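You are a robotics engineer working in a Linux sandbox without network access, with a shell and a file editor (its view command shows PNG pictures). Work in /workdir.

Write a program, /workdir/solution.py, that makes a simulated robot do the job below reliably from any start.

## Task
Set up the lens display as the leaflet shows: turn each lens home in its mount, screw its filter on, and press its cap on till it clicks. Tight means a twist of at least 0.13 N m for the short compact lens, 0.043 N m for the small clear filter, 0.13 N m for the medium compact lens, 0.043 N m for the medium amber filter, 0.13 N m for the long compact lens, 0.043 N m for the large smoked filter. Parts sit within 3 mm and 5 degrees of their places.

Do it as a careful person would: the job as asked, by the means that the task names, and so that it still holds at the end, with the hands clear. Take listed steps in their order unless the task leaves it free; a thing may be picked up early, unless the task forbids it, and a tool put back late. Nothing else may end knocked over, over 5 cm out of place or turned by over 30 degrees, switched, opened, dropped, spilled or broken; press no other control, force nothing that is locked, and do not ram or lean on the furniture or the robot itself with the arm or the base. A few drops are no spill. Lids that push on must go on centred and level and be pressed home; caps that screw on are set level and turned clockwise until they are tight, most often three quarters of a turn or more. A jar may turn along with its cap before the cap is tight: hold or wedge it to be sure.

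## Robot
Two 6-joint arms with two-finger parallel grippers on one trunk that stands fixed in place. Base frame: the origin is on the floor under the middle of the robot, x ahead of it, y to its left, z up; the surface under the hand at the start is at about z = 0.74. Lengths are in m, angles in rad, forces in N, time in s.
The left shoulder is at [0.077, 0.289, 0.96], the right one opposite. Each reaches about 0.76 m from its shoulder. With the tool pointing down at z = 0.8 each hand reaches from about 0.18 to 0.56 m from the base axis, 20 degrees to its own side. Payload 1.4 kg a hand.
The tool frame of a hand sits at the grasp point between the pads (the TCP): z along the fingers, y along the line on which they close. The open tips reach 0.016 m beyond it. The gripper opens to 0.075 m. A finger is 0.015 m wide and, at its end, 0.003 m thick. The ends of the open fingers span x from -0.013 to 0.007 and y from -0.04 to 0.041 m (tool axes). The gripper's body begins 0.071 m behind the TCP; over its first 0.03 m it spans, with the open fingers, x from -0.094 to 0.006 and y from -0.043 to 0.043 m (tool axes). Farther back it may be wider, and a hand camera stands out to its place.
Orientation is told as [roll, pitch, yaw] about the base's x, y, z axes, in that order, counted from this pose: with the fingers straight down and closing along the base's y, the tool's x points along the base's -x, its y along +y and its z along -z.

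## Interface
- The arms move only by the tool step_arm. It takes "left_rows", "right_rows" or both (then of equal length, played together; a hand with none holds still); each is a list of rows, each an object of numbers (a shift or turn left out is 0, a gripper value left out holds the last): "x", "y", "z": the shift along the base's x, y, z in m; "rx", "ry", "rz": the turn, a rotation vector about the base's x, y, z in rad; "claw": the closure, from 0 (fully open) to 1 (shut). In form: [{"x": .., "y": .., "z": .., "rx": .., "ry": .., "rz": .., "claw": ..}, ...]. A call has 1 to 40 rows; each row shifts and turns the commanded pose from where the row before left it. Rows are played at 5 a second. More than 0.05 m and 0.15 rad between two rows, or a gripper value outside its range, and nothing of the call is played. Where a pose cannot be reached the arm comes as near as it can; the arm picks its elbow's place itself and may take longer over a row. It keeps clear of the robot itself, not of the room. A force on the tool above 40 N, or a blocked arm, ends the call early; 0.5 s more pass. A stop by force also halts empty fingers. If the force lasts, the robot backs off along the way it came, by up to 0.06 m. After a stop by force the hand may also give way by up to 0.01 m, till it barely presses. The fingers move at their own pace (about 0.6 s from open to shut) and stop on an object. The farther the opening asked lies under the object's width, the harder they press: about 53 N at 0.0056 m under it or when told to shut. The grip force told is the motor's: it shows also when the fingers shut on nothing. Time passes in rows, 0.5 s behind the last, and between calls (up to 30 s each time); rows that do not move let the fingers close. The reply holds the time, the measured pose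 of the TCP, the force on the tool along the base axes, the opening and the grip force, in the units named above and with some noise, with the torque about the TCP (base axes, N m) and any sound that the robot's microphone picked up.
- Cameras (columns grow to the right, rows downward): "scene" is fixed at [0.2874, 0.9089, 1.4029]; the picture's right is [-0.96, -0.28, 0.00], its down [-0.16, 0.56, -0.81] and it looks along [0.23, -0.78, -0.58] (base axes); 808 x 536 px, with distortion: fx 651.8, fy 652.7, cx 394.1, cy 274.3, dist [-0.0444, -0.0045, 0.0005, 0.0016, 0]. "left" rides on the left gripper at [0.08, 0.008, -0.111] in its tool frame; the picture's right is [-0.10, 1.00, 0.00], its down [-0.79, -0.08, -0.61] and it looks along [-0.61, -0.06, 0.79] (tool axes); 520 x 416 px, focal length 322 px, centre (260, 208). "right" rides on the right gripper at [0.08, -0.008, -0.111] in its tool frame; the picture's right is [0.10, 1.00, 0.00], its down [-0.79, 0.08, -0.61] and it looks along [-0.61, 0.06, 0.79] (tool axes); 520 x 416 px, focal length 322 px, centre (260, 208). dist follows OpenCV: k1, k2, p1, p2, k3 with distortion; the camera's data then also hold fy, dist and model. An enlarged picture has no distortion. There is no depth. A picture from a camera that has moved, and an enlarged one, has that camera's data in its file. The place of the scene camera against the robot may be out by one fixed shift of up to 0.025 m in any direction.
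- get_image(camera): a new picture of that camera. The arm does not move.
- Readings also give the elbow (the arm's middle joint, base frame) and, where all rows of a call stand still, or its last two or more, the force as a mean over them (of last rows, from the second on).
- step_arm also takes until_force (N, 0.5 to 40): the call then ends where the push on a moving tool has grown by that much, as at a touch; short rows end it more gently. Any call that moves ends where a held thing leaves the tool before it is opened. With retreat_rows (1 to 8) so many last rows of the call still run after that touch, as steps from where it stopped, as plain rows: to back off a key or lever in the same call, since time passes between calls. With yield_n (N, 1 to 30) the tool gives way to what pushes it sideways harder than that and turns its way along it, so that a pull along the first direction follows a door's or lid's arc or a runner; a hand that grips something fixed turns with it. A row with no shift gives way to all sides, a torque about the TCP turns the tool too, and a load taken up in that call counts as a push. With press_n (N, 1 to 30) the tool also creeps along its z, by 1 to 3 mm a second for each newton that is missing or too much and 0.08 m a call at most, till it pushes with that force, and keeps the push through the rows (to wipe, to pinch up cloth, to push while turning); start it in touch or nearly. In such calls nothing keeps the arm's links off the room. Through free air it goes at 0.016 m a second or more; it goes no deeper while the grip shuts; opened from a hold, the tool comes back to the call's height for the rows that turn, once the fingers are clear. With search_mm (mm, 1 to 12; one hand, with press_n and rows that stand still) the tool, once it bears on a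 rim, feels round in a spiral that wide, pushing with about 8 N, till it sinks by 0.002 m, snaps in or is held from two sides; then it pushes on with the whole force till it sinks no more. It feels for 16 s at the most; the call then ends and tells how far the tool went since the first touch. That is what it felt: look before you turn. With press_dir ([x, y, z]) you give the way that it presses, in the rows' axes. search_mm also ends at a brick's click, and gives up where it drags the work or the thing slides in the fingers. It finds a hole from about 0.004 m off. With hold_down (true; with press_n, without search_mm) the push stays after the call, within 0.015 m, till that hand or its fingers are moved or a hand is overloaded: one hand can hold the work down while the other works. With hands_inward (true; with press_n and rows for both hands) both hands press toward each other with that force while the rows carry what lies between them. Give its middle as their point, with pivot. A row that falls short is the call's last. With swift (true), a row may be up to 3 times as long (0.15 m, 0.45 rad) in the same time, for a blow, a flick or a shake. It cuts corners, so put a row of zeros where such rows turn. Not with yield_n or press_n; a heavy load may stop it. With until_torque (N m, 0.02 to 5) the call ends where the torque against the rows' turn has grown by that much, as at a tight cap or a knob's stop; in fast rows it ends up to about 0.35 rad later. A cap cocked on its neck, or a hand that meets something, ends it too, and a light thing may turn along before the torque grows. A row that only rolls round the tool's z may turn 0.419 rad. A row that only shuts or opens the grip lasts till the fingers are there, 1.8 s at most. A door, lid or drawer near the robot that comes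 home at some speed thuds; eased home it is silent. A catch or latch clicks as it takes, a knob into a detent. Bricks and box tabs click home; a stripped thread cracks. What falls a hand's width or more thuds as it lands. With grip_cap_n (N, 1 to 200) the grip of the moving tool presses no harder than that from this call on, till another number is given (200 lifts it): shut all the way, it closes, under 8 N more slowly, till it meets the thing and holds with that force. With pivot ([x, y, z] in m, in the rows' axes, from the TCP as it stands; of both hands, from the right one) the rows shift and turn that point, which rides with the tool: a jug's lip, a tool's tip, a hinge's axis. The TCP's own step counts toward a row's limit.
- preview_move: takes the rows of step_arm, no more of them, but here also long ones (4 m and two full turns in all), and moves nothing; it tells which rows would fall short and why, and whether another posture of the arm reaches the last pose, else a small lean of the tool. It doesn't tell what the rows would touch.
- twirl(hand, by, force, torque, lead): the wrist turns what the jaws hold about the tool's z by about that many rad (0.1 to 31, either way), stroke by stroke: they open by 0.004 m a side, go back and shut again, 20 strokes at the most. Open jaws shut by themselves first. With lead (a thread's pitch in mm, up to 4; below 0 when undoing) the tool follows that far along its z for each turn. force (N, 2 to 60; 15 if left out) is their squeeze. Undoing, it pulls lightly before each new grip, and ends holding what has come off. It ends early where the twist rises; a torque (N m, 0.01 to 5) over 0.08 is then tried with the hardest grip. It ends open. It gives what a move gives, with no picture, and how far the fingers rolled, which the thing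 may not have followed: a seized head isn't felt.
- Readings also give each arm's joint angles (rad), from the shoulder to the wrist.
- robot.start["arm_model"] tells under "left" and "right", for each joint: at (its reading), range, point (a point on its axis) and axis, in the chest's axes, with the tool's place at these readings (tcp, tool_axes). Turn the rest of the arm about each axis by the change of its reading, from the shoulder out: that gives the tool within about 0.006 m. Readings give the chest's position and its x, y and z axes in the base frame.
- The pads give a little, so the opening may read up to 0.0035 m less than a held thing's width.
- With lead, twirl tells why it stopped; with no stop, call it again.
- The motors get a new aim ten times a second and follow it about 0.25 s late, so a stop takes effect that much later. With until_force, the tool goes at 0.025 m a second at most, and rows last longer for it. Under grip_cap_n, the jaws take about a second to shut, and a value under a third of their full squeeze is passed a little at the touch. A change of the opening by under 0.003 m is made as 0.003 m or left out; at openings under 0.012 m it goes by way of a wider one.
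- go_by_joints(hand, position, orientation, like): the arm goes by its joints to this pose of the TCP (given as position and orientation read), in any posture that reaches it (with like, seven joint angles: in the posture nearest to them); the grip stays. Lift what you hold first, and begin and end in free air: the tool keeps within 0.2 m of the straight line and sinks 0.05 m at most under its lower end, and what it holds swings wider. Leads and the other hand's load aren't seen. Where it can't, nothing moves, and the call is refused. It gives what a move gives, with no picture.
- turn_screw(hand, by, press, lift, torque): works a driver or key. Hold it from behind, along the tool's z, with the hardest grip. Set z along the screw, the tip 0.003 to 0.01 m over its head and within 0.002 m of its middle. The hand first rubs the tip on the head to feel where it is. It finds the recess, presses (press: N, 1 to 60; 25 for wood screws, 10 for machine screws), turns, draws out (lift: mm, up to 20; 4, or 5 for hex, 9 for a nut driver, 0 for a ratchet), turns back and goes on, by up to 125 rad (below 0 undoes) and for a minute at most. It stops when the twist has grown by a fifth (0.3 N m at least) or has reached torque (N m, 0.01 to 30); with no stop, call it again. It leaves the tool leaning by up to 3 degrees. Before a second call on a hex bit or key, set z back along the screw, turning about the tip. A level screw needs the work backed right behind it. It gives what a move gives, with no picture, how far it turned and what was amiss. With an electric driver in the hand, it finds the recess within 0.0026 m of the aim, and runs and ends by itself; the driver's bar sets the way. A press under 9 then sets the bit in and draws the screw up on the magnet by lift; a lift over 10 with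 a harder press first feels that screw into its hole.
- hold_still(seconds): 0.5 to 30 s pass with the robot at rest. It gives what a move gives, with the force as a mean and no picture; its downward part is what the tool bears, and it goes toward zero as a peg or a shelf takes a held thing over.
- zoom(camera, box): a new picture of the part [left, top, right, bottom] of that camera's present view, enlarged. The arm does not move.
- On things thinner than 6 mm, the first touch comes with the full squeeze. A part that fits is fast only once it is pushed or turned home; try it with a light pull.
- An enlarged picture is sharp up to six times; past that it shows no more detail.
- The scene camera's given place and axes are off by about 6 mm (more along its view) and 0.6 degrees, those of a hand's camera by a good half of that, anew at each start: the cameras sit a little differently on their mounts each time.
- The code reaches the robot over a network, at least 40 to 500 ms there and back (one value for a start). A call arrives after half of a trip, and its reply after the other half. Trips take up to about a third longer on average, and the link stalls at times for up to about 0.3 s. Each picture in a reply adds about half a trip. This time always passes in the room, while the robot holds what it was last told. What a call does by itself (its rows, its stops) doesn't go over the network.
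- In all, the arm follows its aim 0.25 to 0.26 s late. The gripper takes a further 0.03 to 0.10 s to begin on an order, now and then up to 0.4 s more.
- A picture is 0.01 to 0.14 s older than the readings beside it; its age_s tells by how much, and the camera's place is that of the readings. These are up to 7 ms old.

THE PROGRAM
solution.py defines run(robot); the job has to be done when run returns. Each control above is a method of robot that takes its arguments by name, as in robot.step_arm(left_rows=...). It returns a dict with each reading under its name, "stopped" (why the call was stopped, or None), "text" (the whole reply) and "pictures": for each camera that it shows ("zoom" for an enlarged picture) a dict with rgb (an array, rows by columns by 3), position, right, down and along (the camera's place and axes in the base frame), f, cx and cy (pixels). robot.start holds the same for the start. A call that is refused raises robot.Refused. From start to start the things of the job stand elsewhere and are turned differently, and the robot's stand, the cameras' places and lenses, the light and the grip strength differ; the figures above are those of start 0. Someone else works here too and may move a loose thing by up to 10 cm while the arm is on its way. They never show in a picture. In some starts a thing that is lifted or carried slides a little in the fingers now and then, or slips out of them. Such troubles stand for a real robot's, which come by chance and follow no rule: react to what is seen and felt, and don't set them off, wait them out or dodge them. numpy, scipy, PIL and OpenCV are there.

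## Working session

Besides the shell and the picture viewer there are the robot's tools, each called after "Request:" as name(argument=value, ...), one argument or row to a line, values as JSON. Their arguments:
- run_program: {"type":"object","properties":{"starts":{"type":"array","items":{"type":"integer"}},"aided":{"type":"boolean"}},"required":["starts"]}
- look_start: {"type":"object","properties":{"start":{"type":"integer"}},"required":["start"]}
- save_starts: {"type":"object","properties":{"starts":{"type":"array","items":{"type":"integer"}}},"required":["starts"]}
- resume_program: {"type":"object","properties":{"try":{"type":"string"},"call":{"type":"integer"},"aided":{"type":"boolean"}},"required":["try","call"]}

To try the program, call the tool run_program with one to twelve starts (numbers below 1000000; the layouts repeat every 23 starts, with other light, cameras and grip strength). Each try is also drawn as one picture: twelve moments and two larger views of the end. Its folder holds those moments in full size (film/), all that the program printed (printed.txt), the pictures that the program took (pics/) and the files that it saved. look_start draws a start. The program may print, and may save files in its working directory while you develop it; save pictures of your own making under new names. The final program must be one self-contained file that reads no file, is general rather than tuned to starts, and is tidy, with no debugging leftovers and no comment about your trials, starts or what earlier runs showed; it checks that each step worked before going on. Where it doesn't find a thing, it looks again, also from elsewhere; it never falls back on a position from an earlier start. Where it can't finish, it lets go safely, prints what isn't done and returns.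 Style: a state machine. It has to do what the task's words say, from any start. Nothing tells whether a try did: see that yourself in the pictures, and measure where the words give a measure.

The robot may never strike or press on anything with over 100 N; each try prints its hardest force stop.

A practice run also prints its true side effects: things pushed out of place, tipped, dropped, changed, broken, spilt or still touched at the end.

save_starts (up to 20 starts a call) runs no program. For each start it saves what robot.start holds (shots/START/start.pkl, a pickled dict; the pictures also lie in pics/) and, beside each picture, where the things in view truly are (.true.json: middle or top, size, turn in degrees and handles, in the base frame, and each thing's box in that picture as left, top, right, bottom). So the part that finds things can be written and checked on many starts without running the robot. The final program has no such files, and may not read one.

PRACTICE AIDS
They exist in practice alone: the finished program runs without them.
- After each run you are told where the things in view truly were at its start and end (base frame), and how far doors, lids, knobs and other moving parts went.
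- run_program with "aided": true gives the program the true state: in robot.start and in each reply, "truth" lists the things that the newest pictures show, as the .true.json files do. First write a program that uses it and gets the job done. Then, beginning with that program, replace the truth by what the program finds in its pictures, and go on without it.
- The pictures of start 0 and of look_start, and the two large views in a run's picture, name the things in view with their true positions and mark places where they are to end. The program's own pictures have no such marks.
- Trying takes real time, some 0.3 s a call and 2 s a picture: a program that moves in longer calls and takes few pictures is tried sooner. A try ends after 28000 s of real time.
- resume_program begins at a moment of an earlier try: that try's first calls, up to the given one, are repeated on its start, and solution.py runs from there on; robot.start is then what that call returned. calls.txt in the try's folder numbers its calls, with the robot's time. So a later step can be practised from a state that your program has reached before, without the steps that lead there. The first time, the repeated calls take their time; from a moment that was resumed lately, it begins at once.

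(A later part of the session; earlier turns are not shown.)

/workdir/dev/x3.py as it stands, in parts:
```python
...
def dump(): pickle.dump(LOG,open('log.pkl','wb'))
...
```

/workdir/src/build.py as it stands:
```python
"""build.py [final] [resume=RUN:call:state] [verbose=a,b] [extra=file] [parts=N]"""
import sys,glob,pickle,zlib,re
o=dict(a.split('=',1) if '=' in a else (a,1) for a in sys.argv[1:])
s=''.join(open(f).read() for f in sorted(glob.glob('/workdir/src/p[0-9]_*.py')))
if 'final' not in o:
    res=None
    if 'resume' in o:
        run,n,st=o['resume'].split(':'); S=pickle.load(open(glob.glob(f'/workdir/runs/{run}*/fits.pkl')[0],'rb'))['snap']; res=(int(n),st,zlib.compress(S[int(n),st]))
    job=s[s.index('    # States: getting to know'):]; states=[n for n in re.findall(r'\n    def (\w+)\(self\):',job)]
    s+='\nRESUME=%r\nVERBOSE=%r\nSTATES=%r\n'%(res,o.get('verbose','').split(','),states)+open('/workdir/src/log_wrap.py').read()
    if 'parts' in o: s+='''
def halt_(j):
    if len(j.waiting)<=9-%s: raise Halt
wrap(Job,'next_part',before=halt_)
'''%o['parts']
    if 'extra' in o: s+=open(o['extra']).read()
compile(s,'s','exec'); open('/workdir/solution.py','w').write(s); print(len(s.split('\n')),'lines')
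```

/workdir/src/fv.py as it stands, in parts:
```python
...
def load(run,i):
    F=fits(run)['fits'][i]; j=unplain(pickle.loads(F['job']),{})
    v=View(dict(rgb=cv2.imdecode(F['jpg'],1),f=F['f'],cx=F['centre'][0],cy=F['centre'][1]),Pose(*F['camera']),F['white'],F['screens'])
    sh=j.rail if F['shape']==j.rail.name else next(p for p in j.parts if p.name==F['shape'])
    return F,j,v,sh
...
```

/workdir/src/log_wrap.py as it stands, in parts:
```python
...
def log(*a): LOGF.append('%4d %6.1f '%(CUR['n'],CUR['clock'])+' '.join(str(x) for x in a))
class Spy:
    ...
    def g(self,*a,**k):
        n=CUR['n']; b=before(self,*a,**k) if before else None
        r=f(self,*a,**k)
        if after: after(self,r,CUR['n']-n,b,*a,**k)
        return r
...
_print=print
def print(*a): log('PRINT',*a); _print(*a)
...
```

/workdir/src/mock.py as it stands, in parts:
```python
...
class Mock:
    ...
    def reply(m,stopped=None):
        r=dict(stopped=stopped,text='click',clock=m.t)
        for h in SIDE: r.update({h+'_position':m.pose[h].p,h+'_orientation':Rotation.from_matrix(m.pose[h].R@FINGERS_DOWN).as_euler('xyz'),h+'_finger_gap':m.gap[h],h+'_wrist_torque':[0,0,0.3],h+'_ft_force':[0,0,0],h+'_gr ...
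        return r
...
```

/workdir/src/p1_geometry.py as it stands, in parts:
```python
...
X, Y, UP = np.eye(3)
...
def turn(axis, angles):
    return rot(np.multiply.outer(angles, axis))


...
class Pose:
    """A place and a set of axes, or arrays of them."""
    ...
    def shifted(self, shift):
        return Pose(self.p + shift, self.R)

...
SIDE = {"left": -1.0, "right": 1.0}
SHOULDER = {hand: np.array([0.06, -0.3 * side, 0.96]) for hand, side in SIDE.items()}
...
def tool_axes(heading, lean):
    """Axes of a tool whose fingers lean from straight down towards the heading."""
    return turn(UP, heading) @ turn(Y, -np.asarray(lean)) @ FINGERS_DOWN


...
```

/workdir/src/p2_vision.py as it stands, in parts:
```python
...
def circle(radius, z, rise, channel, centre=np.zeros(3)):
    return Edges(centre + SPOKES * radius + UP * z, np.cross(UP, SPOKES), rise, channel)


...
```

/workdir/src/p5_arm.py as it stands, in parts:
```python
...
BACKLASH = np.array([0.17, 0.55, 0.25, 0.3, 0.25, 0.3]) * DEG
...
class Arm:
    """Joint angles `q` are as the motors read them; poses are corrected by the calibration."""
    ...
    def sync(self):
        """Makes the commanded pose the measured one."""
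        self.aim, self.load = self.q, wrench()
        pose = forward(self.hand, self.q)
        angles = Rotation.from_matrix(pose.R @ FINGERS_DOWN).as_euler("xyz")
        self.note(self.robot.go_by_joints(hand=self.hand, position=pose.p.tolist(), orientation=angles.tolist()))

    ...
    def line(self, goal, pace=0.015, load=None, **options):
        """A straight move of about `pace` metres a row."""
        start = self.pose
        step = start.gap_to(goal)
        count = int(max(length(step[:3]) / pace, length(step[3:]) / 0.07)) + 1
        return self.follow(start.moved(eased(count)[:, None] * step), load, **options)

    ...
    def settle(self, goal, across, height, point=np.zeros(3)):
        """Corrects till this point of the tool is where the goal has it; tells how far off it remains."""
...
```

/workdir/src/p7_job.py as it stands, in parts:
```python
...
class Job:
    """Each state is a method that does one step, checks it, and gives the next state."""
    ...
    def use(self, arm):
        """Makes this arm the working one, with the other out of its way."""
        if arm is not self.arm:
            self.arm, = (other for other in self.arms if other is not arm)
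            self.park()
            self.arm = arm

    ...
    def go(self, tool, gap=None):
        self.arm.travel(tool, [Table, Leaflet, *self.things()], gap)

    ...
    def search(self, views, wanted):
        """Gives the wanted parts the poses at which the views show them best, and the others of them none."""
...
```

Request:
run_program(
  starts=[16,20,10,22],
  aided=true,
)

```text
start 16: the program ran to its end; ended at 2132 s after 1488 calls; force stops 0; side effects: none; picture: runs/024_start16/film.png
truly, at the start (base frame, m): lens display rail middle [0.474, 0.047, 0.752], turned -10.0 degrees; short compact lens middle [0.575, 0.272, 0.76], turned 24.0 degrees; small clear filter middle [0.47, -0.28, 0.759], turned -111.0 degrees; small pinch cap middle [0.534, -0.189, 0.759], turned -106.0 degrees; medium compact lens middle [0.351, 0.242, 0.767], turned -63.0 degrees; medium amber filter middle [0.445, -0.122, 0.759], turned -91.0 degrees; medium pinch cap middle [0.547, -0.268, 0.759], turned -92.0 degrees; long compact lens middle [0.656, 0.465, 0.769], turned 38.0 degrees; large smoked filter middle [0.457, -0.201, 0.759], turned -71.0 degrees; large pinch cap middle [0.522, -0.11, 0.759], turned -78.0 degrees; filter board middle [0.496, -0.195, 0.747], turned -81.0 degrees
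truly, at the end (base frame, m): lens display rail middle [0.474, 0.047, 0.752], turned -10.0 degrees; small clear filter middle [0.385, 0.073, 0.801], turned -85.0 degrees; small pinch cap middle [0.385, 0.073, 0.809], turned -70.0 degrees; medium amber filter middle [0.476, 0.056, 0.815], turned -94.0 degrees; medium pinch cap middle [0.679, -0.276, 0.745], turned -14.0 degrees; long compact lens middle [0.566, 0.04, 0.797], turned 12.0 degrees; large smoked filter middle [0.566, 0.04, 0.839], turned -58.0 degrees; large pinch cap middle [0.578, 0.032, 0.848], turned -75.0 degrees; lens holder middle [0.535, 0.42, 0.747], turned -122.0 degrees
long lens: the left arm was stopped on its way (stopped in row 7 (left hand): the held thing left the tool; the commanded pose is now the measured one)
small cap: the fingers do not get to their place
small cap: the fingers do not get to their place
small cap: it does not click
small cap: it does not click
small cap: it does not go into its seat
small cap: it does not go into its seat
small cap: it does not click
small cap: it does not click
medium cap: the fingers do not get to their place
medium cap: the fingers do not get to their place
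medium cap: it does not click
medium cap: the fingers do not get to their place
medium cap: the way is beyond the left arm's reach
medium cap: it gets no nearer to its seat
medium cap: it gets no nearer to its seat
medium cap: it gets no nearer to its seat
large cap: the fingers do not get to their place
large cap: the fingers do not get to their place
large cap: the fingers do not get to their place
large cap: the fingers do not get to their place
large cap: the fingers do not get to their place
large cap: the fingers do not get to their place
large cap: the fingers do not get to their place
large cap: it does not click
Not done: small cap, medium cap, large cap

start 20: the program ran to its end; ended at 1572 s after 1291 calls; force stops 0; side effects: none; picture: runs/024_start20/film.png
truly, at the start (base frame, m): lens display rail middle [0.476, 0.074, 0.752], turned 95.0 degrees; short compact lens middle [0.71, 0.402, 0.76], turned 156.0 degrees; small clear filter middle [0.508, -0.365, 0.759], turned -84.0 degrees; small pinch cap middle [0.524, -0.255, 0.759], turned -79.0 degrees; medium compact lens middle [0.343, 0.279, 0.767], turned -165.0 degrees; medium amber filter middle [0.414, -0.236, 0.759], turned -64.0 degrees; medium pinch cap middle [0.571, -0.319, 0.759], turned -65.0 degrees; long compact lens middle [0.393, 0.488, 0.769], turned 87.0 degrees; large smoked filter middle [0.461, -0.301, 0.759], turned -44.0 degrees; large pinch cap middle [0.477, -0.19, 0.759], turned -51.0 degrees; lens holder middle [0.535, 0.37, 0.747], turned -122.0 degrees; filter board middle [0.492, -0.278, 0.747], turned -54.0 degrees
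truly, at the end (base frame, m): lens display rail middle [0.463, 0.072, 0.752], turned 89.0 degrees; short compact lens middle [0.453, -0.02, 0.778], turned 50.0 degrees; small clear filter middle [0.453, -0.02, 0.801], turned -34.0 degrees; small pinch cap middle [0.467, -0.019, 0.81], turned -46.0 degrees; medium compact lens middle [0.454, 0.072, 0.785], turned 96.0 degrees; medium amber filter middle [0.454, 0.072, 0.815], turned -53.0 degrees; medium pinch cap middle [0.454, 0.072, 0.823], turned -23.0 degrees; long compact lens middle [0.455, 0.164, 0.797], turned -11.0 degrees; large smoked filter middle [0.455, 0.164, 0.839], turned -14.0 degrees; large pinch cap middle [0.455, 0.164, 0.846], turned -12.0 degrees; lens holder middle [0.535, 0.37, 0.747], turned -122.0 degrees; filter board middle [0.494, -0.278, 0.747], turned -54.0 degrees
medium lens: it does not go into its seat
medium lens: it does not go into its seat
small cap: it does not click
small cap: it does not click
small cap: the fingers do not get to their place
small cap: the fingers do not get to their place
small cap: the fingers do not get to their place
small cap: the fingers do not get to their place
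small cap: the fingers do not get to their place
small cap: the fingers do not get to their place
medium cap: the fingers do not get to their place
medium cap: the fingers do not get to their place
medium cap: it does not click
medium cap: the fingers do not get to their place
medium cap: its seat is not to be seen
medium cap: the fingers do not get to their place
medium cap: the fingers do not get to their place
medium cap: its seat is not to be seen
large cap: it does not click
large cap: it gets no nearer to its seat
large cap: it gets no nearer to its seat
large cap: it gets no nearer to its seat
large cap: it gets no nearer to its seat
large cap: it gets no nearer to its seat
large cap: it gets no nearer to its seat
large cap: it gets no nearer to its seat
Not done: small cap, medium cap, large cap

start 10: the program ran to its end; ended at 1821 s after 1135 calls; force stops 0; side effects: none; picture: runs/024_start10/film.png
truly, at the start (base frame, m): lens display rail middle [0.518, 0.132, 0.752], turned 155.0 degrees; short compact lens middle [0.436, 0.516, 0.76], turned -112.0 degrees; small clear filter middle [0.516, -0.228, 0.759], turned -84.0 degrees; small pinch cap middle [0.533, -0.118, 0.759], turned -79.0 degrees; medium compact lens middle [0.666, 0.304, 0.767], turned 121.0 degrees; medium amber filter middle [0.423, -0.098, 0.759], turned -64.0 degrees; medium pinch cap middle [0.58, -0.183, 0.759], turned -65.0 degrees; long compact lens middle [0.546, 0.307, 0.769], turned 50.0 degrees; large smoked filter middle [0.47, -0.163, 0.759], turned -44.0 degrees; large pinch cap middle [0.486, -0.053, 0.759], turned -51.0 degrees; filter board middle [0.501, -0.141, 0.747], turned -54.0 degrees; lens holder middle [0.535, 0.42, 0.747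], turned -122.0 degrees
truly, at the end (base frame, m): lens display rail middle [0.518, 0.132, 0.752], turned 155.0 degrees; short compact lens middle [0.598, 0.085, 0.778], turned 143.0 degrees; small clear filter middle [0.357, -0.18, 0.745], turned -75.0 degrees; small pinch cap middle [0.533, -0.118, 0.759], turned -79.0 degrees; medium compact lens middle [0.515, 0.124, 0.785], turned 57.0 degrees; medium amber filter middle [0.515, 0.124, 0.815], turned -33.0 degrees; medium pinch cap middle [0.515, 0.124, 0.822], turned -45.0 degrees; long compact lens middle [0.431, 0.163, 0.797], turned -16.0 degrees; large smoked filter middle [0.47, -0.163, 0.759], turned -44.0 degrees; large pinch cap middle [0.486, -0.053, 0.759], turned -51.0 degrees; lens holder middle [0.535, 0.42, 0.747], turned -122.0 degrees
long lens: it does not go into its seat
long lens: it does not go into its seat
clear filter: it gets no nearer to its seat
clear filter: it gets no nearer to its seat
clear filter: it gets no nearer to its seat
clear filter: it gets no nearer to its seat
clear filter: it gets no nearer to its seat
clear filter: it gets no nearer to its seat
clear filter: it gets no nearer to its seat
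clear filter: it gets no nearer to its seat
amber filter: the fingers do not get to their place
amber filter: the fingers do not get to their place
amber filter: the fingers do not get a hold of it on its seat
smoked filter: it is not between the fingers
smoked filter: it is not between the fingers
smoked filter: it gets no nearer to its seat
smoked filter: it gets no nearer to its seat
smoked filter: it gets no nearer to its seat
smoked filter: it gets no nearer to its seat
smoked filter: it gets no nearer to its seat
smoked filter: it gets no nearer to its seat
medium cap: it does not click
medium cap: it gets no nearer to its seat
medium cap: it gets no nearer to its seat
medium cap: it gets no nearer to its seat
medium cap: it gets no nearer to its seat
medium cap: it gets no nearer to its seat
medium cap: it gets no nearer to its seat
medium cap: it gets no nearer to its seat
Not done: clear filter, smoked filter, small cap, medium cap, large cap

start 22: the program ran to its end; ended at 2416 s after 1626 calls; force stops 1, the hardest at 40 N; side effects: none; picture: runs/024_start22/film.png
truly, at the start (base frame, m): lens display rail middle [0.399, 0.104, 0.752], turned -179.0 degrees; short compact lens middle [0.58, 0.478, 0.76], turned 160.0 degrees; small clear filter middle [0.485, -0.217, 0.759], turned -69.0 degrees; small pinch cap middle [0.473, -0.106, 0.759], turned -64.0 degrees; medium compact lens middle [0.436, 0.457, 0.767], turned 172.0 degrees; medium amber filter middle [0.362, -0.115, 0.759], turned -49.0 degrees; medium pinch cap middle [0.535, -0.157, 0.759], turned -50.0 degrees; long compact lens middle [0.405, 0.192, 0.769], turned -133.0 degrees; large smoked filter middle [0.424, -0.166, 0.759], turned -29.0 degrees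; large pinch cap middle [0.411, -0.055, 0.759], turned -36.0 degrees; lens holder middle [0.568, 0.286, 0.747], turned -135.0 degrees; filter board middle [0.448, -0.136, 0.747], turned -39.0 degrees
truly, at the end (base frame, m): lens display rail middle [0.399, 0.104, 0.752], turned -179.0 degrees; short compact lens middle [0.492, 0.096, 0.778], turned 56.0 degrees; small clear filter middle [0.492, 0.096, 0.801], turned -56.0 degrees; small pinch cap middle [0.492, 0.096, 0.808], turned -48.0 degrees; medium compact lens middle [0.4, 0.095, 0.785], turned 52.0 degrees; medium amber filter middle [0.4, 0.095, 0.815], turned -43.0 degrees; medium pinch cap middle [0.4, 0.095, 0.822], turned 10.0 degrees; long compact lens middle [0.308, 0.094, 0.797], turned -160.0 degrees; large smoked filter middle [0.308, 0.094, 0.839], turned 8.0 degrees; large pinch cap middle [0.308, 0.094, 0.847], turned -18.0 degrees
short lens: the left arm was stopped on its way (stopped in row 8 (left hand): the held thing left the tool; the commanded pose is now the measured one)
long lens: it does not go into its seat
long lens: it does not go into its seat
long lens: the hand met something
clear filter: it is not between the fingers
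clear filter: it is not between the fingers
amber filter: the fingers do not get to their place
small cap: it does not click
small cap: the fingers do not get to their place
small cap: it does not click
small cap: the fingers do not get to their place
small cap: the fingers do not get to their place
small cap: it does not click
small cap: it does not click
small cap: it does not click
medium cap: the fingers do not get to their place
medium cap: the right arm was stopped on its way (stopped in row 4 (right hand): the held thing left the tool; the commanded pose is now the measured one)
medium cap: it does not click
medium cap: the fingers do not get to their place
medium cap: it does not click
medium cap: the fingers do not get to their place
medium cap: it does not go into its seat
medium cap: it does not click
large cap: the fingers do not get to their place
large cap: the fingers do not get to their place
large cap: the fingers do not get to their place
large cap: the fingers do not get to their place
large cap: it does not click
large cap: it does not click
large cap: it does not click
large cap: it does not click
Not done: small cap, medium cap, large cap
```

```bash
cd /workdir/runs; n=$(grep -n "== plan clear" 024_start16/log.txt | head -1 | cut -d: -f1); sed -n "$n,+62p" 024_start16/log.txt | cut -c1-150; echo ....; n=$(grep -n "== plan small cap" 024_start16/log.txt | head -1 | cut -d: -f1); sed -n "$n,+75p" 024_start16/log.txt | cut -c1-150
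```

```text
 259  391.6 == plan clear filter left [471.9 -286.0 756.2] true [470.0 -280.0 759.0] tilt 0 yaw -111.0
 259  391.6    move right lean 15 cost 0.2 seat spots 61
 259  391.6 == pick clear filter left [471.9 -286.0 756.2] true [470.0 -280.0 759.0] tilt 0 yaw -111.0
 262  400.8     match#36 clear filter  OK 0.91 129 d [-2.3 2.4 2.5] tilt 0.7
 263  402.2     settle [2.3 -0.5 2.5] -> [2.3 -0.5 2.5] rot 0.7 calls 0
 265  403.9     match#37 clear filter  OK 0.81 112 d [-0.9 0.1 0.6] tilt 0.4
 272  411.0     settle [-1.2 -1.0 1.9] -> [-0.5 0.3 -0.6] rot 0.2 calls 7
 273  412.7     grip [40.3] 29.7 moved [-1.6 -0.3 0.1]
 274  414.9 == insert clear filter right [468.7 -283.5 759.3] true [466.0 -279.0 803.0] tilt 1 yaw -111.0
 276  418.6     match#38 clear filter held OK 0.99 101 d [-0.2 -0.1 0.1] tilt 0.9
 276  418.6     match#39 short lens  OK 0.75 75 d [0.0 -3.0 -2.4] tilt 0.1
 277  420.6     settle [0.9 0.0 -0.0] -> [0.9 0.0 -0.0] rot 0.3 calls 0
 278  420.6     match#40 clear filter held OK 0.82 71 d [0.5 0.7 -0.8] tilt 0.1
 278  420.6     match#41 short lens  OK 0.81 60 d [-0.3 -0.3 0.2] tilt 0.2
 287  430.0     settle [3.3 0.2 4.4] -> [0.3 -0.3 0.5] rot 0.3 calls 8
 290  433.5     lower [0.3 -0.4 1.7] rot 0.3 calls 3
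 293  437.1 == tighten clear filter right [383.8 74.2 801.8] true [385.0 73.0 802.0] tilt 0 yaw -70.0
 296  447.6     match#42 short lens  OK 0.64 102 d [1.4 0.9 -1.7] tilt 0.2
 298  450.0     match#43 short lens  OK 0.57 65 d [-0.9 -0.7 4.8] tilt 0.4
 304  456.1     settle [-0.1 1.4 2.0] -> [-1.1 -0.3 -0.8] rot 0.6 calls 6
 305  458.6     grip [41.0] 16.0 moved [0.8 -2.0 -0.1]
 307  470.5     stroke -175 of -175 lean 1 off [1.7 -0.6 -1.2] T [0.02, 0.03, 0.06] F [1.3, -0.7, 3.3] gap [41.0]
 311  481.7     settle [-1.6 -0.4 0.4] -> [-1.1 0.3 0.2] rot 0.4 calls 1
 312  484.1     grip [40.8] 16.0 moved [2.9 -1.4 -0.1]
 314  496.4     stroke -175 of -175 lean 0 off [1.8 -0.8 -0.5] T [-0.12, -0.06, 0.02] F [1.3, -0.1, 3.3] gap [40.8]
 322  511.3     settle [0.9 -1.9 0.1] -> [0.1 0.3 -0.2] rot 0.1 calls 5
 323  513.7     grip [40.8] 16.1 moved [0.9 0.1 -2.2]
 325  524.9     stroke -175 of -175 lean 0 off [1.2 -1.5 -2.5] T [-0.02, 0.02, 0.01] F [1.1, -1.0, 1.8] gap [40.8]
 329  536.5     settle [-0.9 -1.3 -0.8] -> [0.2 -0.4 -0.1] rot 0.6 calls 1
 330  538.9     grip [40.6] 15.6 moved [1.8 -0.3 0.4]
 332  551.5       ! stopped in row 37 (left hand): the torque grew by the amount asked; the commanded pose is now the measured one []
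 332  551.5     stroke -177 of -175 lean 0 off [1.9 0.1 -1.1] T [0.04, 0.02, -0.02] F [-0.5, -0.4, -0.2] gap [40.6]
 340  566.6     settle [-1.6 -2.0 0.2] -> [0.6 0.3 -0.1] rot 0.6 calls 5
 341  569.1     grip [40.8] 16.0 moved [1.7 -0.5 0.3]
 343  571.5       ! stopped in row 2 (left hand): the torque grew by the amount asked; the commanded pose is now the measured one []
 343  571.5     stroke 2 of -175 lean 1 off [0.4 -2.8 -0.2] T [-0.02, -0.05, -0.03] F [0.0, 0.3, 3.8] gap [40.6]
 346  575.1 == next_part clear filter left [384.3 74.4 804.8] true [385.0 73.0 801.0] tilt 0 yaw -83.0
 346  575.1 == plan amber filter left [446.1 -121.8 761.3] true [445.0 -122.0 759.0] tilt 0 yaw -91.0
 346  575.1    move right lean 25 cost 0.6 seat spots 61
 346  575.1 == pick amber filter left [446.1 -121.8 761.3] true [445.0 -122.0 759.0] tilt 0 yaw -91.0
 349  584.3     match#44 amber filter  OK 0.86 120 d [-2.6 -1.8 -1.2] tilt 0.5
 351  586.6     settle [2.2 -2.1 0.3] -> [1.0 -0.3 -0.5] rot 0.5 calls 1
 353  588.1     match#45 amber filter  OK 0.79 107 d [-0.5 -0.3 0.1] tilt 0.4
 356  591.5     settle [-0.7 -2.0 1.2] -> [0.3 -0.2 -0.7] rot 0.1 calls 3
 357  593.5     grip [47.4] 30.7 moved [-0.1 0.2 -0.1]
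 358  595.6 == insert amber filter right [442.9 -123.7 760.2] true [442.0 -123.0 802.0] tilt 0 yaw -91.0
 360  598.1     match#46 amber filter held OK 0.81 89 d [-0.0 0.1 -0.0] tilt 1.0
 360  598.1     match#47 medium lens  OK 0.83 87 d [-0.8 -1.6 -2.9] tilt 0.2
 362  601.3     settle [2.9 -1.4 2.9] -> [1.0 -0.8 -0.9] rot 0.4 calls 1
 363  601.3     match#48 amber filter held OK 0.77 69 d [1.1 0.7 -0.8] tilt 0.2
 363  601.3     match#49 medium lens  OK 0.88 128 d [-0.4 0.7 0.1] tilt 0.6
 372  610.4     settle [1.5 -1.4 -1.6] -> [-0.2 -0.6 -0.4] rot 0.2 calls 8
 375  613.9     lower [0.4 -1.2 0.9] rot 0.4 calls 3
 378  617.6 == tighten amber filter right [474.6 57.8 816.0] true [476.0 57.0 816.0] tilt 0 yaw -80.0
 381  628.7     match#50 medium lens  OK 0.64 68 d [-0.7 1.1 4.3] tilt 0.2
 383  630.9     match#51 medium lens  OK 0.74 82 d [1.5 1.6 0.1] tilt 0.2
 391  639.3     settle [-3.0 -2.8 3.4] -> [0.9 1.0 1.6] rot 0.3 calls 8
 392  644.2     grip [0.5] 0.1 moved [2.8 -1.5 4.1]
 394  646.7     settle [3.6 -0.7 7.2] -> [-0.2 -0.8 0.3] rot 0.2 calls 1
 395  649.2     grip [47.7] 15.8 moved [0.7 -1.0 -2.5]
 397  658.0       ! stopped in row 26 (left hand): the torque grew by the amount asked; the commanded pose is now the measured one []
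 397  658.0     stroke 125 of -175 lean 5 off [-2.3 -2.8 -2.3] T [-0.03, 0.11, -0.07] F [0.3, 1.2, -1.1] gap [47.7]
 405  670.6     settle [0.6 -2.4 -3.0] -> [0.7 0.4 -0.4] rot 0.6 calls 5
....
 605 1032.8 == plan small cap left [540.1 -194.7 754.5] true [534.0 -189.0 759.0] tilt 0 yaw -106.0
 605 1032.8    move right lean 15 cost 0.2 seat spots 61
 605 1032.8 == pick small cap left [540.1 -194.7 754.5] true [534.0 -189.0 759.0] tilt 0 yaw -106.0
 608 1043.0     match#62 small cap  OK 0.97 76 d [-6.2 3.4 4.3] tilt 1.0
 611 1047.1     settle [9.4 -4.3 0.6] -> [1.8 0.3 2.2] rot 0.3 calls 2
 613 1048.8     match#63 small cap  OK 0.90 70 d [-0.3 -2.3 -0.0] tilt 1.6
 621 1057.1     settle [2.3 -0.0 -0.3] -> [1.7 -2.0 -0.9] rot 0.2 calls 8
 621 1057.1 PRINT small cap: the fingers do not get to their place
 621 1057.1 == recover small cap right [533.8 -193.5 758.8] true [534.0 -189.0 759.0] tilt 0 yaw -106.0
 624 1060.5 == find small cap right [533.8 -193.5 758.8] true [534.0 -189.0 759.0] tilt 0 yaw -106.0
 626 1062.1     search#64 small cap [536.2 -191.8 758.3][-0.01  0.    1.  ] true [534.0 -189.0 759.0] tilt 0 yaw -106.0
 626 1062.1 == plan small cap right [536.2 -191.8 758.3] true [534.0 -189.0 759.0] tilt 0 yaw -106.0
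 626 1062.1    move right lean 15 cost 0.2 seat spots 61
 626 1062.1 == pick small cap right [536.2 -191.8 758.3] true [534.0 -189.0 759.0] tilt 0 yaw -106.0
 628 1063.9     match#65 small cap  OK 0.95 74 d [-1.7 -2.2 0.6] tilt 0.9
 631 1067.7     settle [7.8 -1.2 4.3] -> [2.2 0.3 2.3] rot 0.3 calls 2
 633 1069.5     match#66 small cap  OK 0.90 70 d [-0.5 0.6 -0.1] tilt 1.6
 641 1078.3     settle [5.5 -2.1 1.5] -> [-0.2 -2.8 -2.5] rot 0.4 calls 8
 641 1078.3 PRINT small cap: the fingers do not get to their place
 641 1078.3 == recover small cap right [534.1 -193.3 758.8] true [534.0 -189.0 759.0] tilt 0 yaw -106.0
 644 1081.8 == find small cap right [534.1 -193.3 758.8] true [534.0 -189.0 759.0] tilt 0 yaw -106.0
 646 1083.3     search#67 small cap [536.4 -191.8 758.0][-0. -0.  1.] true [534.0 -189.0 759.0] tilt 0 yaw -106.0
 646 1083.3 == plan small cap right [536.4 -191.8 758.0] true [534.0 -189.0 759.0] tilt 0 yaw -106.0
 646 1083.3    move right lean 15 cost 0.2 seat spots 61
 646 1083.3 == pick small cap right [536.4 -191.8 758.0] true [534.0 -189.0 759.0] tilt 0 yaw -106.0
 648 1085.4     match#68 small cap  OK 0.99 77 d [-2.0 -1.9 0.4] tilt 1.1
 650 1088.0     settle [4.8 -2.5 -3.1] -> [2.4 -0.5 -4.2] rot 0.3 calls 1
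 652 1089.6     match#69 small cap  OK 0.91 71 d [-0.6 0.8 0.5] tilt 1.8
 660 1098.1     settle [3.0 -3.1 -0.9] -> [0.1 -0.8 -0.2] rot 0.4 calls 8
 661 1099.9     grip [40.5] 29.8 moved [-1.3 -0.5 0.2]
 662 1102.0 == insert small cap right [533.9 -192.8 758.9] true [537.0 -190.0 798.0] tilt 1 yaw -106.0
 664 1105.4     match#70 small cap held OK 1.00 40 d [0.3 0.4 0.7] tilt 0.9
 664 1105.4     match#71 short lens  OK 0.70 71 d [1.6 -2.7 -2.4] tilt 0.2
 671 1113.6     settle [7.2 -2.6 -1.1] -> [0.7 -1.2 2.4] rot 0.3 calls 6
 672 1113.6     match#72 small cap held OK 1.00 31 d [-0.3 -0.6 0.1] tilt 1.4
 672 1113.6     match#73 short lens  OK 0.77 63 d [-0.4 0.4 0.4] tilt 0.2
 681 1123.5     settle [2.0 -3.2 -2.7] -> [0.3 -1.0 -1.4] rot 0.1 calls 8
 684 1126.9       ! None ['heard: snap']
 684 1126.9     lower [1.5 -3.2 0.3] rot 0.3 calls 3
 694 1140.2     settle [1.9 -3.6 -11.1] -> [0.9 -5.6 -9.4] rot 0.9 calls 8
 695 1140.2     match#74 small cap held OK 1.00 27 d [0.1 0.6 -0.2] tilt 2.0
 695 1140.2     match#75 short lens  OK 0.91 64 d [1.1 -2.9 -0.7] tilt 0.2
 704 1149.8     settle [1.9 -0.8 -3.6] -> [0.5 -0.2 -2.6] rot 0.2 calls 8
 707 1153.1     lower [1.4 -0.8 0.1] rot 0.5 calls 3
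 707 1153.1 == press_on small cap right [384.7 71.8 808.6] true [385.0 73.0 808.0] tilt 0 yaw -76.0
 708 1154.5     grip [40.2] 51.9 moved [-0.1 -0.1 0.1]
 709 1155.8     press [-0. -0. -8.] moved [0.3 -0.5 -0.7] rot 0.5 F [-0.7, 0.8, 10.9] gap [40.2]
 710 1156.9     press [ -0.  -0. -13.] moved [0.2 -0.6 -1.4] rot 0.6 F [-2.9, 1.3, 14.3] gap [40.2]
 711 1158.1     press [ -0.  -0. -18.] moved [-0.4 -0.9 -2.7] rot 0.5 F [-2.3, 0.1, 17.5] gap [40.2]
 712 1159.2     press [ -0.  -0. -23.] moved [-0.6 -0.9 -3.3] rot 0.6 F [-2.7, -0.2, 23.6] gap [40.2]
 713 1160.3     press [ -0.  -0. -28.] moved [-2.1 -2.4 -6.7] rot 1.1 F [-4.1, -1.0, 27.0] gap [40.2]
 714 1161.9       ! stopped in row 2 (right hand): the arm was blocked; the commanded pose is now the measured one []
 714 1161.9     press [ -0.  -0. -33.] moved [-0.8 0.6 0.5] rot 0.6 F [0.4, 1.0, 2.3] gap [40.2]
 718 1166.9 PRINT small cap: it does not click
 718 1166.9 == recover small cap right [384.7 71.8 808.6] true [385.0 73.0 808.0] tilt 0 yaw -76.0
 721 1170.3 == find small cap right [384.7 71.8 808.6] true [385.0 73.0 808.0] tilt 0 yaw -76.0
 724 1180.9     search#76 small cap [384.7 71.8 808.6][0. 0. 1.] true [385.0 73.0 808.0] tilt 0 yaw -76.0
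 724 1180.9 == plan small cap left [384.7 71.8 808.6] true [385.0 73.0 808.0] tilt 0 yaw -76.0
 724 1180.9    move left lean 5 cost 0.1 seat spots 61
 724 1180.9 == pick small cap left [384.7 71.8 808.6] true [385.0 73.0 808.0] tilt 0 yaw -76.0
 726 1182.7     match#77 small cap  OK 0.94 29 d [1.3 2.2 0.6] tilt 0.2
 727 1184.0     settle [2.0 0.3 1.2] -> [2.0 0.3 1.2] rot 0.9 calls 0
 729 1185.8     match#78 small cap  OK 0.97 34 d [0.8 -1.2 -0.6] tilt 0.5
 731 1188.1     settle [-0.7 1.8 2.5] -> [-0.4 -0.5 -0.3] rot 0.3 calls 2
 732 1189.9     grip [40.6] 30.7 moved [0.9 -0.6 -0.1]
 733 1192.0       ! None ['heard: pop']
 733 1192.0 == insert small cap left [386.7 72.8 808.6] true [386.0 71.0 858.0] tilt 1 yaw -76.0
 735 1193.2     match#79 small cap  OK 0.89 31 d [-0.3 0.1 0.1] tilt 0.0
 735 1193.2     match#80 short lens  OK 0.56 62 d [1.1 -0.5 -3.2] tilt 0.1
 736 1195.2     settle [1.6 0.3 0.3] -> [1.6 0.3 0.3] rot 0.5 calls 0
 737 1195.2     match#81 small cap  OK 1.00 28 d [0.2 -0.1 -0.1] tilt 0.2
 737 1195.2     match#82 short lens  FAIL 0.47 51 d [0.3 0.1 0.2] tilt 0.0
 744 1202.5     settle [1.6 1.6 0.8] -> [-0.1 0.2 -0.7] rot 0.3 calls 6
 747 1206.0     lower [0.4 0.4 3.2] rot 0.3 calls 3
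 747 1206.0 == press_on small cap left [385.8 71.4 805.4] true [385.0 72.0 809.0] tilt 0 yaw -75.0
 748 1207.5     grip [40.3] 52.0 moved [-0.0 0.2 -0.0]
```

```bash
cd /workdir/runs; for s in 16 20 10 22; do echo "--- $s"; grep -B1 -A1 "heard" 024_start$s/log.txt | grep -v "^--" | cut -c1-130 | grep -A1 "heard" | grep -v "^--" | head -14; done; grep -h "offs\|^.*    left\|^.*    right" 024_start*/log.txt | cut -c1-120; head -c 1500 024_start16/calls.txt
```

```text
--- 16
 684 1126.9       ! None ['heard: snap']
 684 1126.9     lower [1.5 -3.2 0.3] rot 0.3 calls 3
 733 1192.0       ! None ['heard: pop']
 733 1192.0 == insert small cap left [386.7 72.8 808.6] true [386.0 71.0 858.0] tilt 1 yaw -76.0
 750 1209.7       ! None ['heard: snap']
 750 1209.7     press [ -0.  -0. -13.] moved [0.1 0.9 -1.1] rot 0.2 F [1.3, -2.1, 12.9] gap [40.3]
 776 1240.0       ! None ['heard: pop']
 776 1240.0 == insert small cap left [386.5 71.4 807.6] true [386.0 71.0 857.0] tilt 0 yaw -75.0
 961 1432.7       ! None ['heard: snap']
 961 1432.7     press [ -0.  -0. -18.] moved [-0.1 1.6 -2.1] rot 0.4 F [-0.8, 0.3, 15.9] gap [40.3]
 985 1459.7       ! None ['heard: pop']
 985 1459.7 == insert small cap left [385.7 70.6 807.8] true [387.0 71.0 859.0] tilt 1 yaw -71.0
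1007 1482.7       ! None ['heard: snap']
1007 1482.7     press [ -0.  -0. -28.] moved [-1.3 2.4 -4.6] rot 0.7 F [-0.3, -0.9, 26.6] gap [40.2]
--- 20
 697 1016.0       ! None ['heard: snap']
 698 1017.0     lower [0.1 -1.2 0.9] rot 0.4 calls 4
 738 1058.4       ! None ['heard: pop']
 742 1064.9     settle [3.4 2.5 -15.0] -> [-4.0 -0.5 -9.7] rot 1.1 calls 8
 980 1287.6       ! None ['heard: snap']
 981 1288.5     lower [-0.8 0.5 0.4] rot 0.2 calls 4
1026 1339.0       ! None ['heard: pop']
1026 1339.0 == insert medium cap left [452.1 77.0 825.7] true [451.0 74.0 863.0] tilt 0 yaw -24.0
1127 1439.2       ! None ['heard: snap']
1127 1439.2     press [ -0.  -0. -13.] moved [-4.5 0.6 -5.1] rot 1.5 F [-1.9, -1.8, 14.6] gap [52.8]
--- 10
--- 22
 756 1329.7       ! None ['heard: snap']
 757 1330.9     lower [-2.0 0.2 1.4] rot 0.3 calls 4
 801 1385.8       ! None ['heard: pop']
 801 1385.8 == insert small cap left [494.4 103.0 810.3] true [491.0 96.0 856.0] tilt 0 yaw -47.0
 850 1442.3       ! None ['heard: snap']
 850 1442.3     press [-0. -0. -8.] moved [-0.1 0.4 -1.2] rot 0.4 F [1.7, -0.4, 9.7] gap [40.0]
 916 1520.5       ! None ['heard: pop']
 916 1520.5 == insert small cap left [494.3 103.2 810.0] true [490.0 97.0 856.0] tilt 0 yaw -48.0
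 936 1543.5       ! None ['heard: snap']
 936 1543.5     press [ -0.  -0. -13.] moved [-1.2 -0.3 -2.0] rot 0.4 F [-1.1, -0.2, 11.7] gap [40.0]
 959 1572.6       ! None ['heard: pop']
 959 1572.6 == insert small cap left [494.4 103.2 810.4] true [489.0 97.0 850.0] tilt 1 yaw -48.0
 990 1607.6       ! None ['heard: snap']
 990 1607.6     press [-0. -0. -8.] moved [-0.8 -0.8 -1.0] rot 0.3 F [0.8, -0.9, 8.7] gap [40.0]
  43   61.7     left [-0.2 -0.2 -0.2 -2.  -0.4 -1.7] [-5.2 1.0 2.9]
  43   61.7     right [-0.   0.3 -0.3 -1.7  0.9 -0.3] [-4.1 -1.5 1.9]
  43   70.3     left [ 0.  -0.2 -0.  -0.3  1.2 -2. ] [-1.2 0.4 1.2]
  43   70.3     right [-0.1  0.5 -0.1 -0.8  0.1 -3.2] [-2.4 -2.3 4.0]
  43   62.9     left [-0.3  0.7 -0.1 -0.9 -0.1  0.3] [-6.1 4.9 8.8]
  43   62.9     right [-0.6  0.4  0.3  2.9 -0.  -0.6] [8.8 3.4 -0.3]
  43   75.8     left [-0.7 -0.1 -0.1 -0.   1.1  2.6] [-2.6 0.7 0.8]
  43   75.8     right [-1.   0.5 -0.1 -0.6 -2.4  0.4] [-0.0 -4.2 1.5]
1 1.4 s go_by_joints
2 2.3 s go_by_joints
3 5.4 s step_arm
4 8.8 s step_arm
5 9.0 s get_image
6 9.3 s zoom
7 12.4 s step_arm
8 12.6 s get_image
9 13.0 s zoom
10 15.2 s step_arm
11 15.5 s get_image
12 18.0 s step_arm
13 18.2 s get_image
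14 20.6 s step_arm
15 20.9 s get_image
16 23.7 s step_arm
17 26.3 s step_arm
18 26.5 s get_image
19 26.9 s zoom
20 29.1 s step_arm
21 29.3 s get_image
22 29.7 s zoom
23 32.0 s step_arm
24 32.2 s get_image
25 34.9 s step_arm
26 35.1 s get_image
27 39.5 s step_arm
28 39.8 s get_image
29 42.6 s step_arm
30 42.9 s get_image
31 44.9 s step_arm
32 45.2 s get_image
33 48.4 s step_arm
34 48.7 s get_image
35 54.6 s step_arm
36 59.7 s step_arm
37 60.0 s get_image
38 63.2 s step_arm
39 63.5 s get_image
40 65.7 s step_arm
41 66.0 s get_image
42 70.3 s step_arm
43 70.5 s get_image
44 95.1 s step_arm
45 95.3 s zoom
46 97.4 s step_arm
47 97.7 s zoom
48 98.8 s step_arm
49 99.7 s step_arm
50 101.5 s step_arm
51 101.7 s zoom
52 102.8 s step_arm
53 103.9 s step_arm
54 105.1 s step_arm
55 106.4 s step_arm
56 107.3 s step_arm
57 109.1 s step_arm
58 111.2 s step_arm
59 114.4 s step_arm
60 114.6 s zoom
61 116.2 s step_arm
62 116.5 s zoom
63 118.2 s step_arm
64 119.3 s step_arm
65 120.7 s step_arm
66 121.8 s step_arm
67 123.0 s step_arm
68 124.1 s step_arm
69 125.1 s step_arm
70 126.2 s step_arm
71 127.7 s step_arm
72 132.7 s step_arm
73 133.0 s zoom
74 135.1 s step_arm
75 135.4 s zoom
76 136.5 s step_arm
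77 139.9 s step_arm
78 141.1 s step_arm
79 146.1 s step_arm
80 
```

```bash
cd /workdir/runs; python - <<'EOF'
import re,numpy as np
for s in (16,20,10,22):
    hand='';D={}
    for l in open(f'024_start{s}/log.txt'):
        m=re.search(r'move (left|right)',l)
        if m: hand=m.group(1)
        if '== tighten' in l: hand='t'
        m=re.search(r'settle \[(.*?)\] -> \[(.*?)\].*calls (\d+)',l)
        if m and int(m.group(3))>0: D.setdefault(hand,[]).append((int(m.group(3)),np.linalg.norm([float(x) for x in m.group(2).split()])))
    for h,d in D.items():
        d=np.array(d); print(s,h,len(d),'hist',np.bincount(d[:,0].astype(int),minlength=9)[1:],'err at 8: %.1f'%d[d[:,0]==8,1].mean())
EOF
grep -n -i "backlash\|friction" ../notes* ../dev/*.py 2>/dev/null | head
```

```text
16 left 51 hist [11  6  1  2  2  3  1 25] err at 8: 3.1
16 t 27 hist [7 6 1 2 4 2 1 4] err at 8: 3.4
16 right 30 hist [ 5  5  2  0  0  2  1 15] err at 8: 3.7
20 left 33 hist [15  5  0  3  3  0  1  6] err at 8: 4.3
20 t 24 hist [2 6 4 1 1 2 1 7] err at 8: 3.5
20 right 39 hist [ 5  9  2  3  3  1  1 15] err at 8: 5.1
10 left 23 hist [7 7 2 1 2 1 1 2] err at 8: 6.3
10 t 16 hist [4 2 0 3 1 0 0 6] err at 8: 9.5
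10 right 10 hist [4 0 0 0 0 1 0 5] err at 8: 2.1
22 left 83 hist [22 10  9  8  0  3  2 29] err at 8: 2.0
22 t 21 hist [7 3 4 1 4 1 0 1] err at 8: 0.9
22 right 23 hist [3 3 6 2 1 1 1 6] err at 8: 6.7
```

```bash
cd /workdir/src; cat > x_fric.py <<'EOF'

DATA=[]
_send=Arm.send
def send(a,aims,gap=None,**o):
    q0,a0,t0=a.q.copy(),a.aim.copy(),CUR['clock']; r=_send(a,aims,gap,**o)
    DATA.append(dict(hand=a.hand,tag=CUR.get('tag'),q0=q0,a0=a0,aims=np.array(aims),q1=a.q.copy(),t0=t0,t1=CUR['clock'],F=a.reply[a.hand+'_ft_force'])); return r
Arm.send=send
def survey(j):
    rng=np.random.default_rng(0)
    for a in j.arms: a.sync()
    for a in j.arms:
        j.use(a)
        for r,lean in ((0.33,0.0),(0.5,0.35)):
            h=0.25*SIDE[a.hand]; g=Pose(SHOULDER[a.hand]*[1,1,0]+turn(UP,h)@[r,0,0.89],tool_axes(h,lean))
            CUR['tag']='go'; j.go(g)
            for k in range(3):
                CUR['tag']='line'; g2=g.shifted(rng.normal(size=3)*0.008); a.line(g2,pace=0.008)
                CUR['tag']='nudge'; a.settle(g2,0.0005,0.0008)
                CUR['tag']='wait'; a.send([a.aim]*3)
            CUR['tag']='ramp'
            for sgn,n in ((1,7),(-1,12),(1,10)):
                for k in range(n): a.send([a.aim+sgn*BACKLASH*0.4*np.array([1,1,-1,1,1,1])])
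            CUR['tag']='wait'; a.send([a.aim]*3); a.send([a.aim]*10)
    pickle.dump(DATA,open('data.pkl','wb')); _print([k for k in a.reply]); return None
Job.survey=survey
EOF
python build.py extra=x_fric.py
```

```text
1877 lines
```

Request:
run_program(
  starts=[16,20,22],
)

```text
start 16: the program ran to its end; ended at 231 s after 212 calls; force stops 0; side effects: none; picture: runs/025_start16/film.png
truly, at the start (base frame, m): lens display rail middle [0.474, 0.047, 0.752], turned -10.0 degrees; short compact lens middle [0.575, 0.272, 0.76], turned 24.0 degrees; small clear filter middle [0.47, -0.28, 0.759], turned -111.0 degrees; small pinch cap middle [0.534, -0.189, 0.759], turned -106.0 degrees; medium compact lens middle [0.351, 0.242, 0.767], turned -63.0 degrees; medium amber filter middle [0.445, -0.122, 0.759], turned -91.0 degrees; medium pinch cap middle [0.547, -0.268, 0.759], turned -92.0 degrees; long compact lens middle [0.656, 0.465, 0.769], turned 38.0 degrees; large smoked filter middle [0.457, -0.201, 0.759], turned -71.0 degrees; large pinch cap middle [0.522, -0.11, 0.759], turned -78.0 degrees; filter board middle [0.496, -0.195, 0.747], turned -81.0 degrees
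truly, at the end (base frame, m): lens display rail middle [0.474, 0.047, 0.752], turned -10.0 degrees; short compact lens middle [0.575, 0.272, 0.76], turned 24.0 degrees; small clear filter middle [0.47, -0.28, 0.759], turned -111.0 degrees; small pinch cap middle [0.534, -0.189, 0.759], turned -106.0 degrees; medium compact lens middle [0.351, 0.242, 0.767], turned -63.0 degrees; medium amber filter middle [0.445, -0.122, 0.759], turned -91.0 degrees; medium pinch cap middle [0.547, -0.268, 0.759], turned -92.0 degrees; long compact lens middle [0.656, 0.465, 0.769], turned 38.0 degrees; large smoked filter middle [0.457, -0.201, 0.759], turned -71.0 degrees; large pinch cap middle [0.522, -0.11, 0.759], turned -78.0 degrees; filter board middle [0.496, -0.195, 0.747], turned -81.0 degrees; lens holder middle [0.535, 0.42, 0.747], turned -122.0 degrees; leaflet middle [0.79, 0.171, 0.873], turned -83.0 degrees
['stopped', 'text', 'clock', 'left_position', 'left_orientation', 'left_ft_force', 'left_mean force', 'left_wrist_torque', 'left_finger_gap', 'left_grasp_force', 'left_joint angles', 'left_elbow', 'right_position', 'right_orientation', 'right_ft_force', 'right_mean force', 'right_wrist_torque', 'right_finger_gap', 'right_grasp_force', 'right_joint angles', 'right_elbow', "right joints allow a turn about the tool's z of", 'chest position', 'chest axes', 'pictures']
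Not done: short lens, medium lens, long lens, clear filter, amber filter, smoked filter, small cap, medium cap, large cap

start 20: the program ran to its end; ended at 198 s after 217 calls; force stops 0; side effects: none; picture: runs/025_start20/film.png
truly, at the start (base frame, m): lens display rail middle [0.476, 0.074, 0.752], turned 95.0 degrees; short compact lens middle [0.71, 0.402, 0.76], turned 156.0 degrees; small clear filter middle [0.508, -0.365, 0.759], turned -84.0 degrees; small pinch cap middle [0.524, -0.255, 0.759], turned -79.0 degrees; medium compact lens middle [0.343, 0.279, 0.767], turned -165.0 degrees; medium amber filter middle [0.414, -0.236, 0.759], turned -64.0 degrees; medium pinch cap middle [0.571, -0.319, 0.759], turned -65.0 degrees; long compact lens middle [0.393, 0.488, 0.769], turned 87.0 degrees; large smoked filter middle [0.461, -0.301, 0.759], turned -44.0 degrees; large pinch cap middle [0.477, -0.19, 0.759], turned -51.0 degrees; lens holder middle [0.535, 0.37, 0.747], turned -122.0 degrees; filter board middle [0.492, -0.278, 0.747], turned -54.0 degrees
truly, at the end (base frame, m): lens display rail middle [0.476, 0.074, 0.752], turned 95.0 degrees; short compact lens middle [0.71, 0.402, 0.76], turned 156.0 degrees; small clear filter middle [0.508, -0.365, 0.759], turned -84.0 degrees; small pinch cap middle [0.524, -0.255, 0.759], turned -79.0 degrees; medium compact lens middle [0.343, 0.279, 0.767], turned -165.0 degrees; medium amber filter middle [0.414, -0.236, 0.759], turned -64.0 degrees; medium pinch cap middle [0.571, -0.319, 0.759], turned -65.0 degrees; long compact lens middle [0.393, 0.488, 0.769], turned 87.0 degrees; large smoked filter middle [0.461, -0.301, 0.759], turned -44.0 degrees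; large pinch cap middle [0.477, -0.19, 0.759], turned -51.0 degrees; filter board middle [0.492, -0.278, 0.747], turned -54.0 degrees; leaflet middle [0.812, 0.127, 0.873], turned -94.0 degrees; lens holder middle [0.535, 0.37, 0.747], turned -122.0 degrees
['stopped', 'text', 'clock', 'left_position', 'left_orientation', 'left_ft_force', 'left_mean force', 'left_wrist_torque', 'left_finger_gap', 'left_grasp_force', 'left_joint angles', 'left_elbow', 'right_position', 'right_orientation', 'right_ft_force', 'right_mean force', 'right_wrist_torque', 'right_finger_gap', 'right_grasp_force', 'right_joint angles', 'right_elbow', "right joints allow a turn about the tool's z of", 'chest position', 'chest axes', 'pictures']
Not done: short lens, medium lens, long lens, clear filter, amber filter, smoked filter, small cap, medium cap, large cap

start 22: the program ran to its end; ended at 262 s after 220 calls; force stops 0; side effects: none; picture: runs/025_start22/film.png
truly, at the start (base frame, m): lens display rail middle [0.399, 0.104, 0.752], turned -179.0 degrees; short compact lens middle [0.58, 0.478, 0.76], turned 160.0 degrees; small clear filter middle [0.485, -0.217, 0.759], turned -69.0 degrees; small pinch cap middle [0.473, -0.106, 0.759], turned -64.0 degrees; medium compact lens middle [0.436, 0.457, 0.767], turned 172.0 degrees; medium amber filter middle [0.362, -0.115, 0.759], turned -49.0 degrees; medium pinch cap middle [0.535, -0.157, 0.759], turned -50.0 degrees; long compact lens middle [0.405, 0.192, 0.769], turned -133.0 degrees; large smoked filter middle [0.424, -0.166, 0.759], turned -29.0 degrees; large pinch cap middle [0.411, -0.055, 0.759], turned -36.0 degrees; lens holder middle [0.568, 0.286, 0.747], turned -135.0 degrees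; filter board middle [0.448, -0.136, 0.747], turned -39.0 degrees
truly, at the end (base frame, m): lens display rail middle [0.399, 0.104, 0.752], turned -179.0 degrees; short compact lens middle [0.58, 0.478, 0.76], turned 160.0 degrees; small clear filter middle [0.485, -0.217, 0.759], turned -69.0 degrees; small pinch cap middle [0.473, -0.106, 0.759], turned -64.0 degrees; medium compact lens middle [0.436, 0.457, 0.767], turned 172.0 degrees; medium pinch cap middle [0.535, -0.157, 0.759], turned -50.0 degrees; long compact lens middle [0.405, 0.192, 0.769], turned -133.0 degrees; large smoked filter middle [0.424, -0.166, 0.759], turned -29.0 degrees; large pinch cap middle [0.411, -0.055, 0.759], turned -36.0 degrees; filter board middle [0.448, -0.136, 0.747], turned -39.0 degrees; leaflet middle [0.802, 0.089, 0.873], turned -93.0 degrees
['stopped', 'text', 'clock', 'left_position', 'left_orientation', 'left_ft_force', 'left_mean force', 'left_wrist_torque', 'left_finger_gap', 'left_grasp_force', 'left_joint angles', 'left_elbow', 'right_position', 'right_orientation', 'right_ft_force', 'right_mean force', 'right_wrist_torque', 'right_finger_gap', 'right_grasp_force', 'right_joint angles', 'right_elbow', "right joints allow a turn about the tool's z of", 'chest position', 'chest axes', 'pictures']
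Not done: short lens, medium lens, long lens, clear filter, amber filter, smoked filter, small cap, medium cap, large cap
```

```bash
cd /workdir/src; python -c "import matplotlib; print(matplotlib.__version__)"; cat > t16.py <<'EOF'
import pickle,numpy as np,sys
import cv2
D_=np.pi/180
np.set_printoptions(precision=2,suppress=True,linewidth=200,floatmode='fixed',sign=' ')
W,H=260,170
ims=[]
for s in (16,20,22):
    D=pickle.load(open(f'/workdir/runs/025_start{s}/data.pkl','rb'))
    ramps=[];cur=None
    for d in D:
        if d['tag']=='ramp':
            if cur is None: cur=[]; ramps.append(cur)
            cur.append(d)
        else: cur=None
    for r in ramps[1:3] if s!=16 else ramps:
        row=[]
        A=np.array([d['aims'][-1] for d in r])/D_; Q=np.array([d['q1'] for d in r])/D_
        for j in range(6):
            im=np.full((H,W,3),255,np.uint8); c=Q[:,j].mean(); sc=150/np.ptp(A[:,j])
            x=np.arange(len(r))*8+15
            for v,col in ((A[:,j],(255,0,0)),(Q[:,j],(0,0,255))):
                P=np.int32(np.c_[x,H/2-(v-A[:,j].mean())*sc]); cv2.polylines(im,[P],False,col,1,cv2.LINE_AA)
                for p in P: cv2.circle(im,tuple(p),2,col,-1)
            e=(A-Q)[:,j]
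            cv2.putText(im,f'{s} {r[0]["hand"]} j{j+1} {e.min():.2f} {e.max():.2f}',(5,14),0,0.45,(0,0,0),1,cv2.LINE_AA); cv2.rectangle(im,(0,0),(W,H),(0,0,0)); row.append(im)
        ims.append(np.hstack(row))
cv2.imwrite('../v/a.png',np.vstack(ims))
EOF
python t16.py
```

```text
Traceback (most recent call last):
  File "<string>", line 1, in <module>
    import matplotlib; print(matplotlib.__version__)
    ^^^^^^^^^^^^^^^^^
ModuleNotFoundError: No module named 'matplotlib'
```

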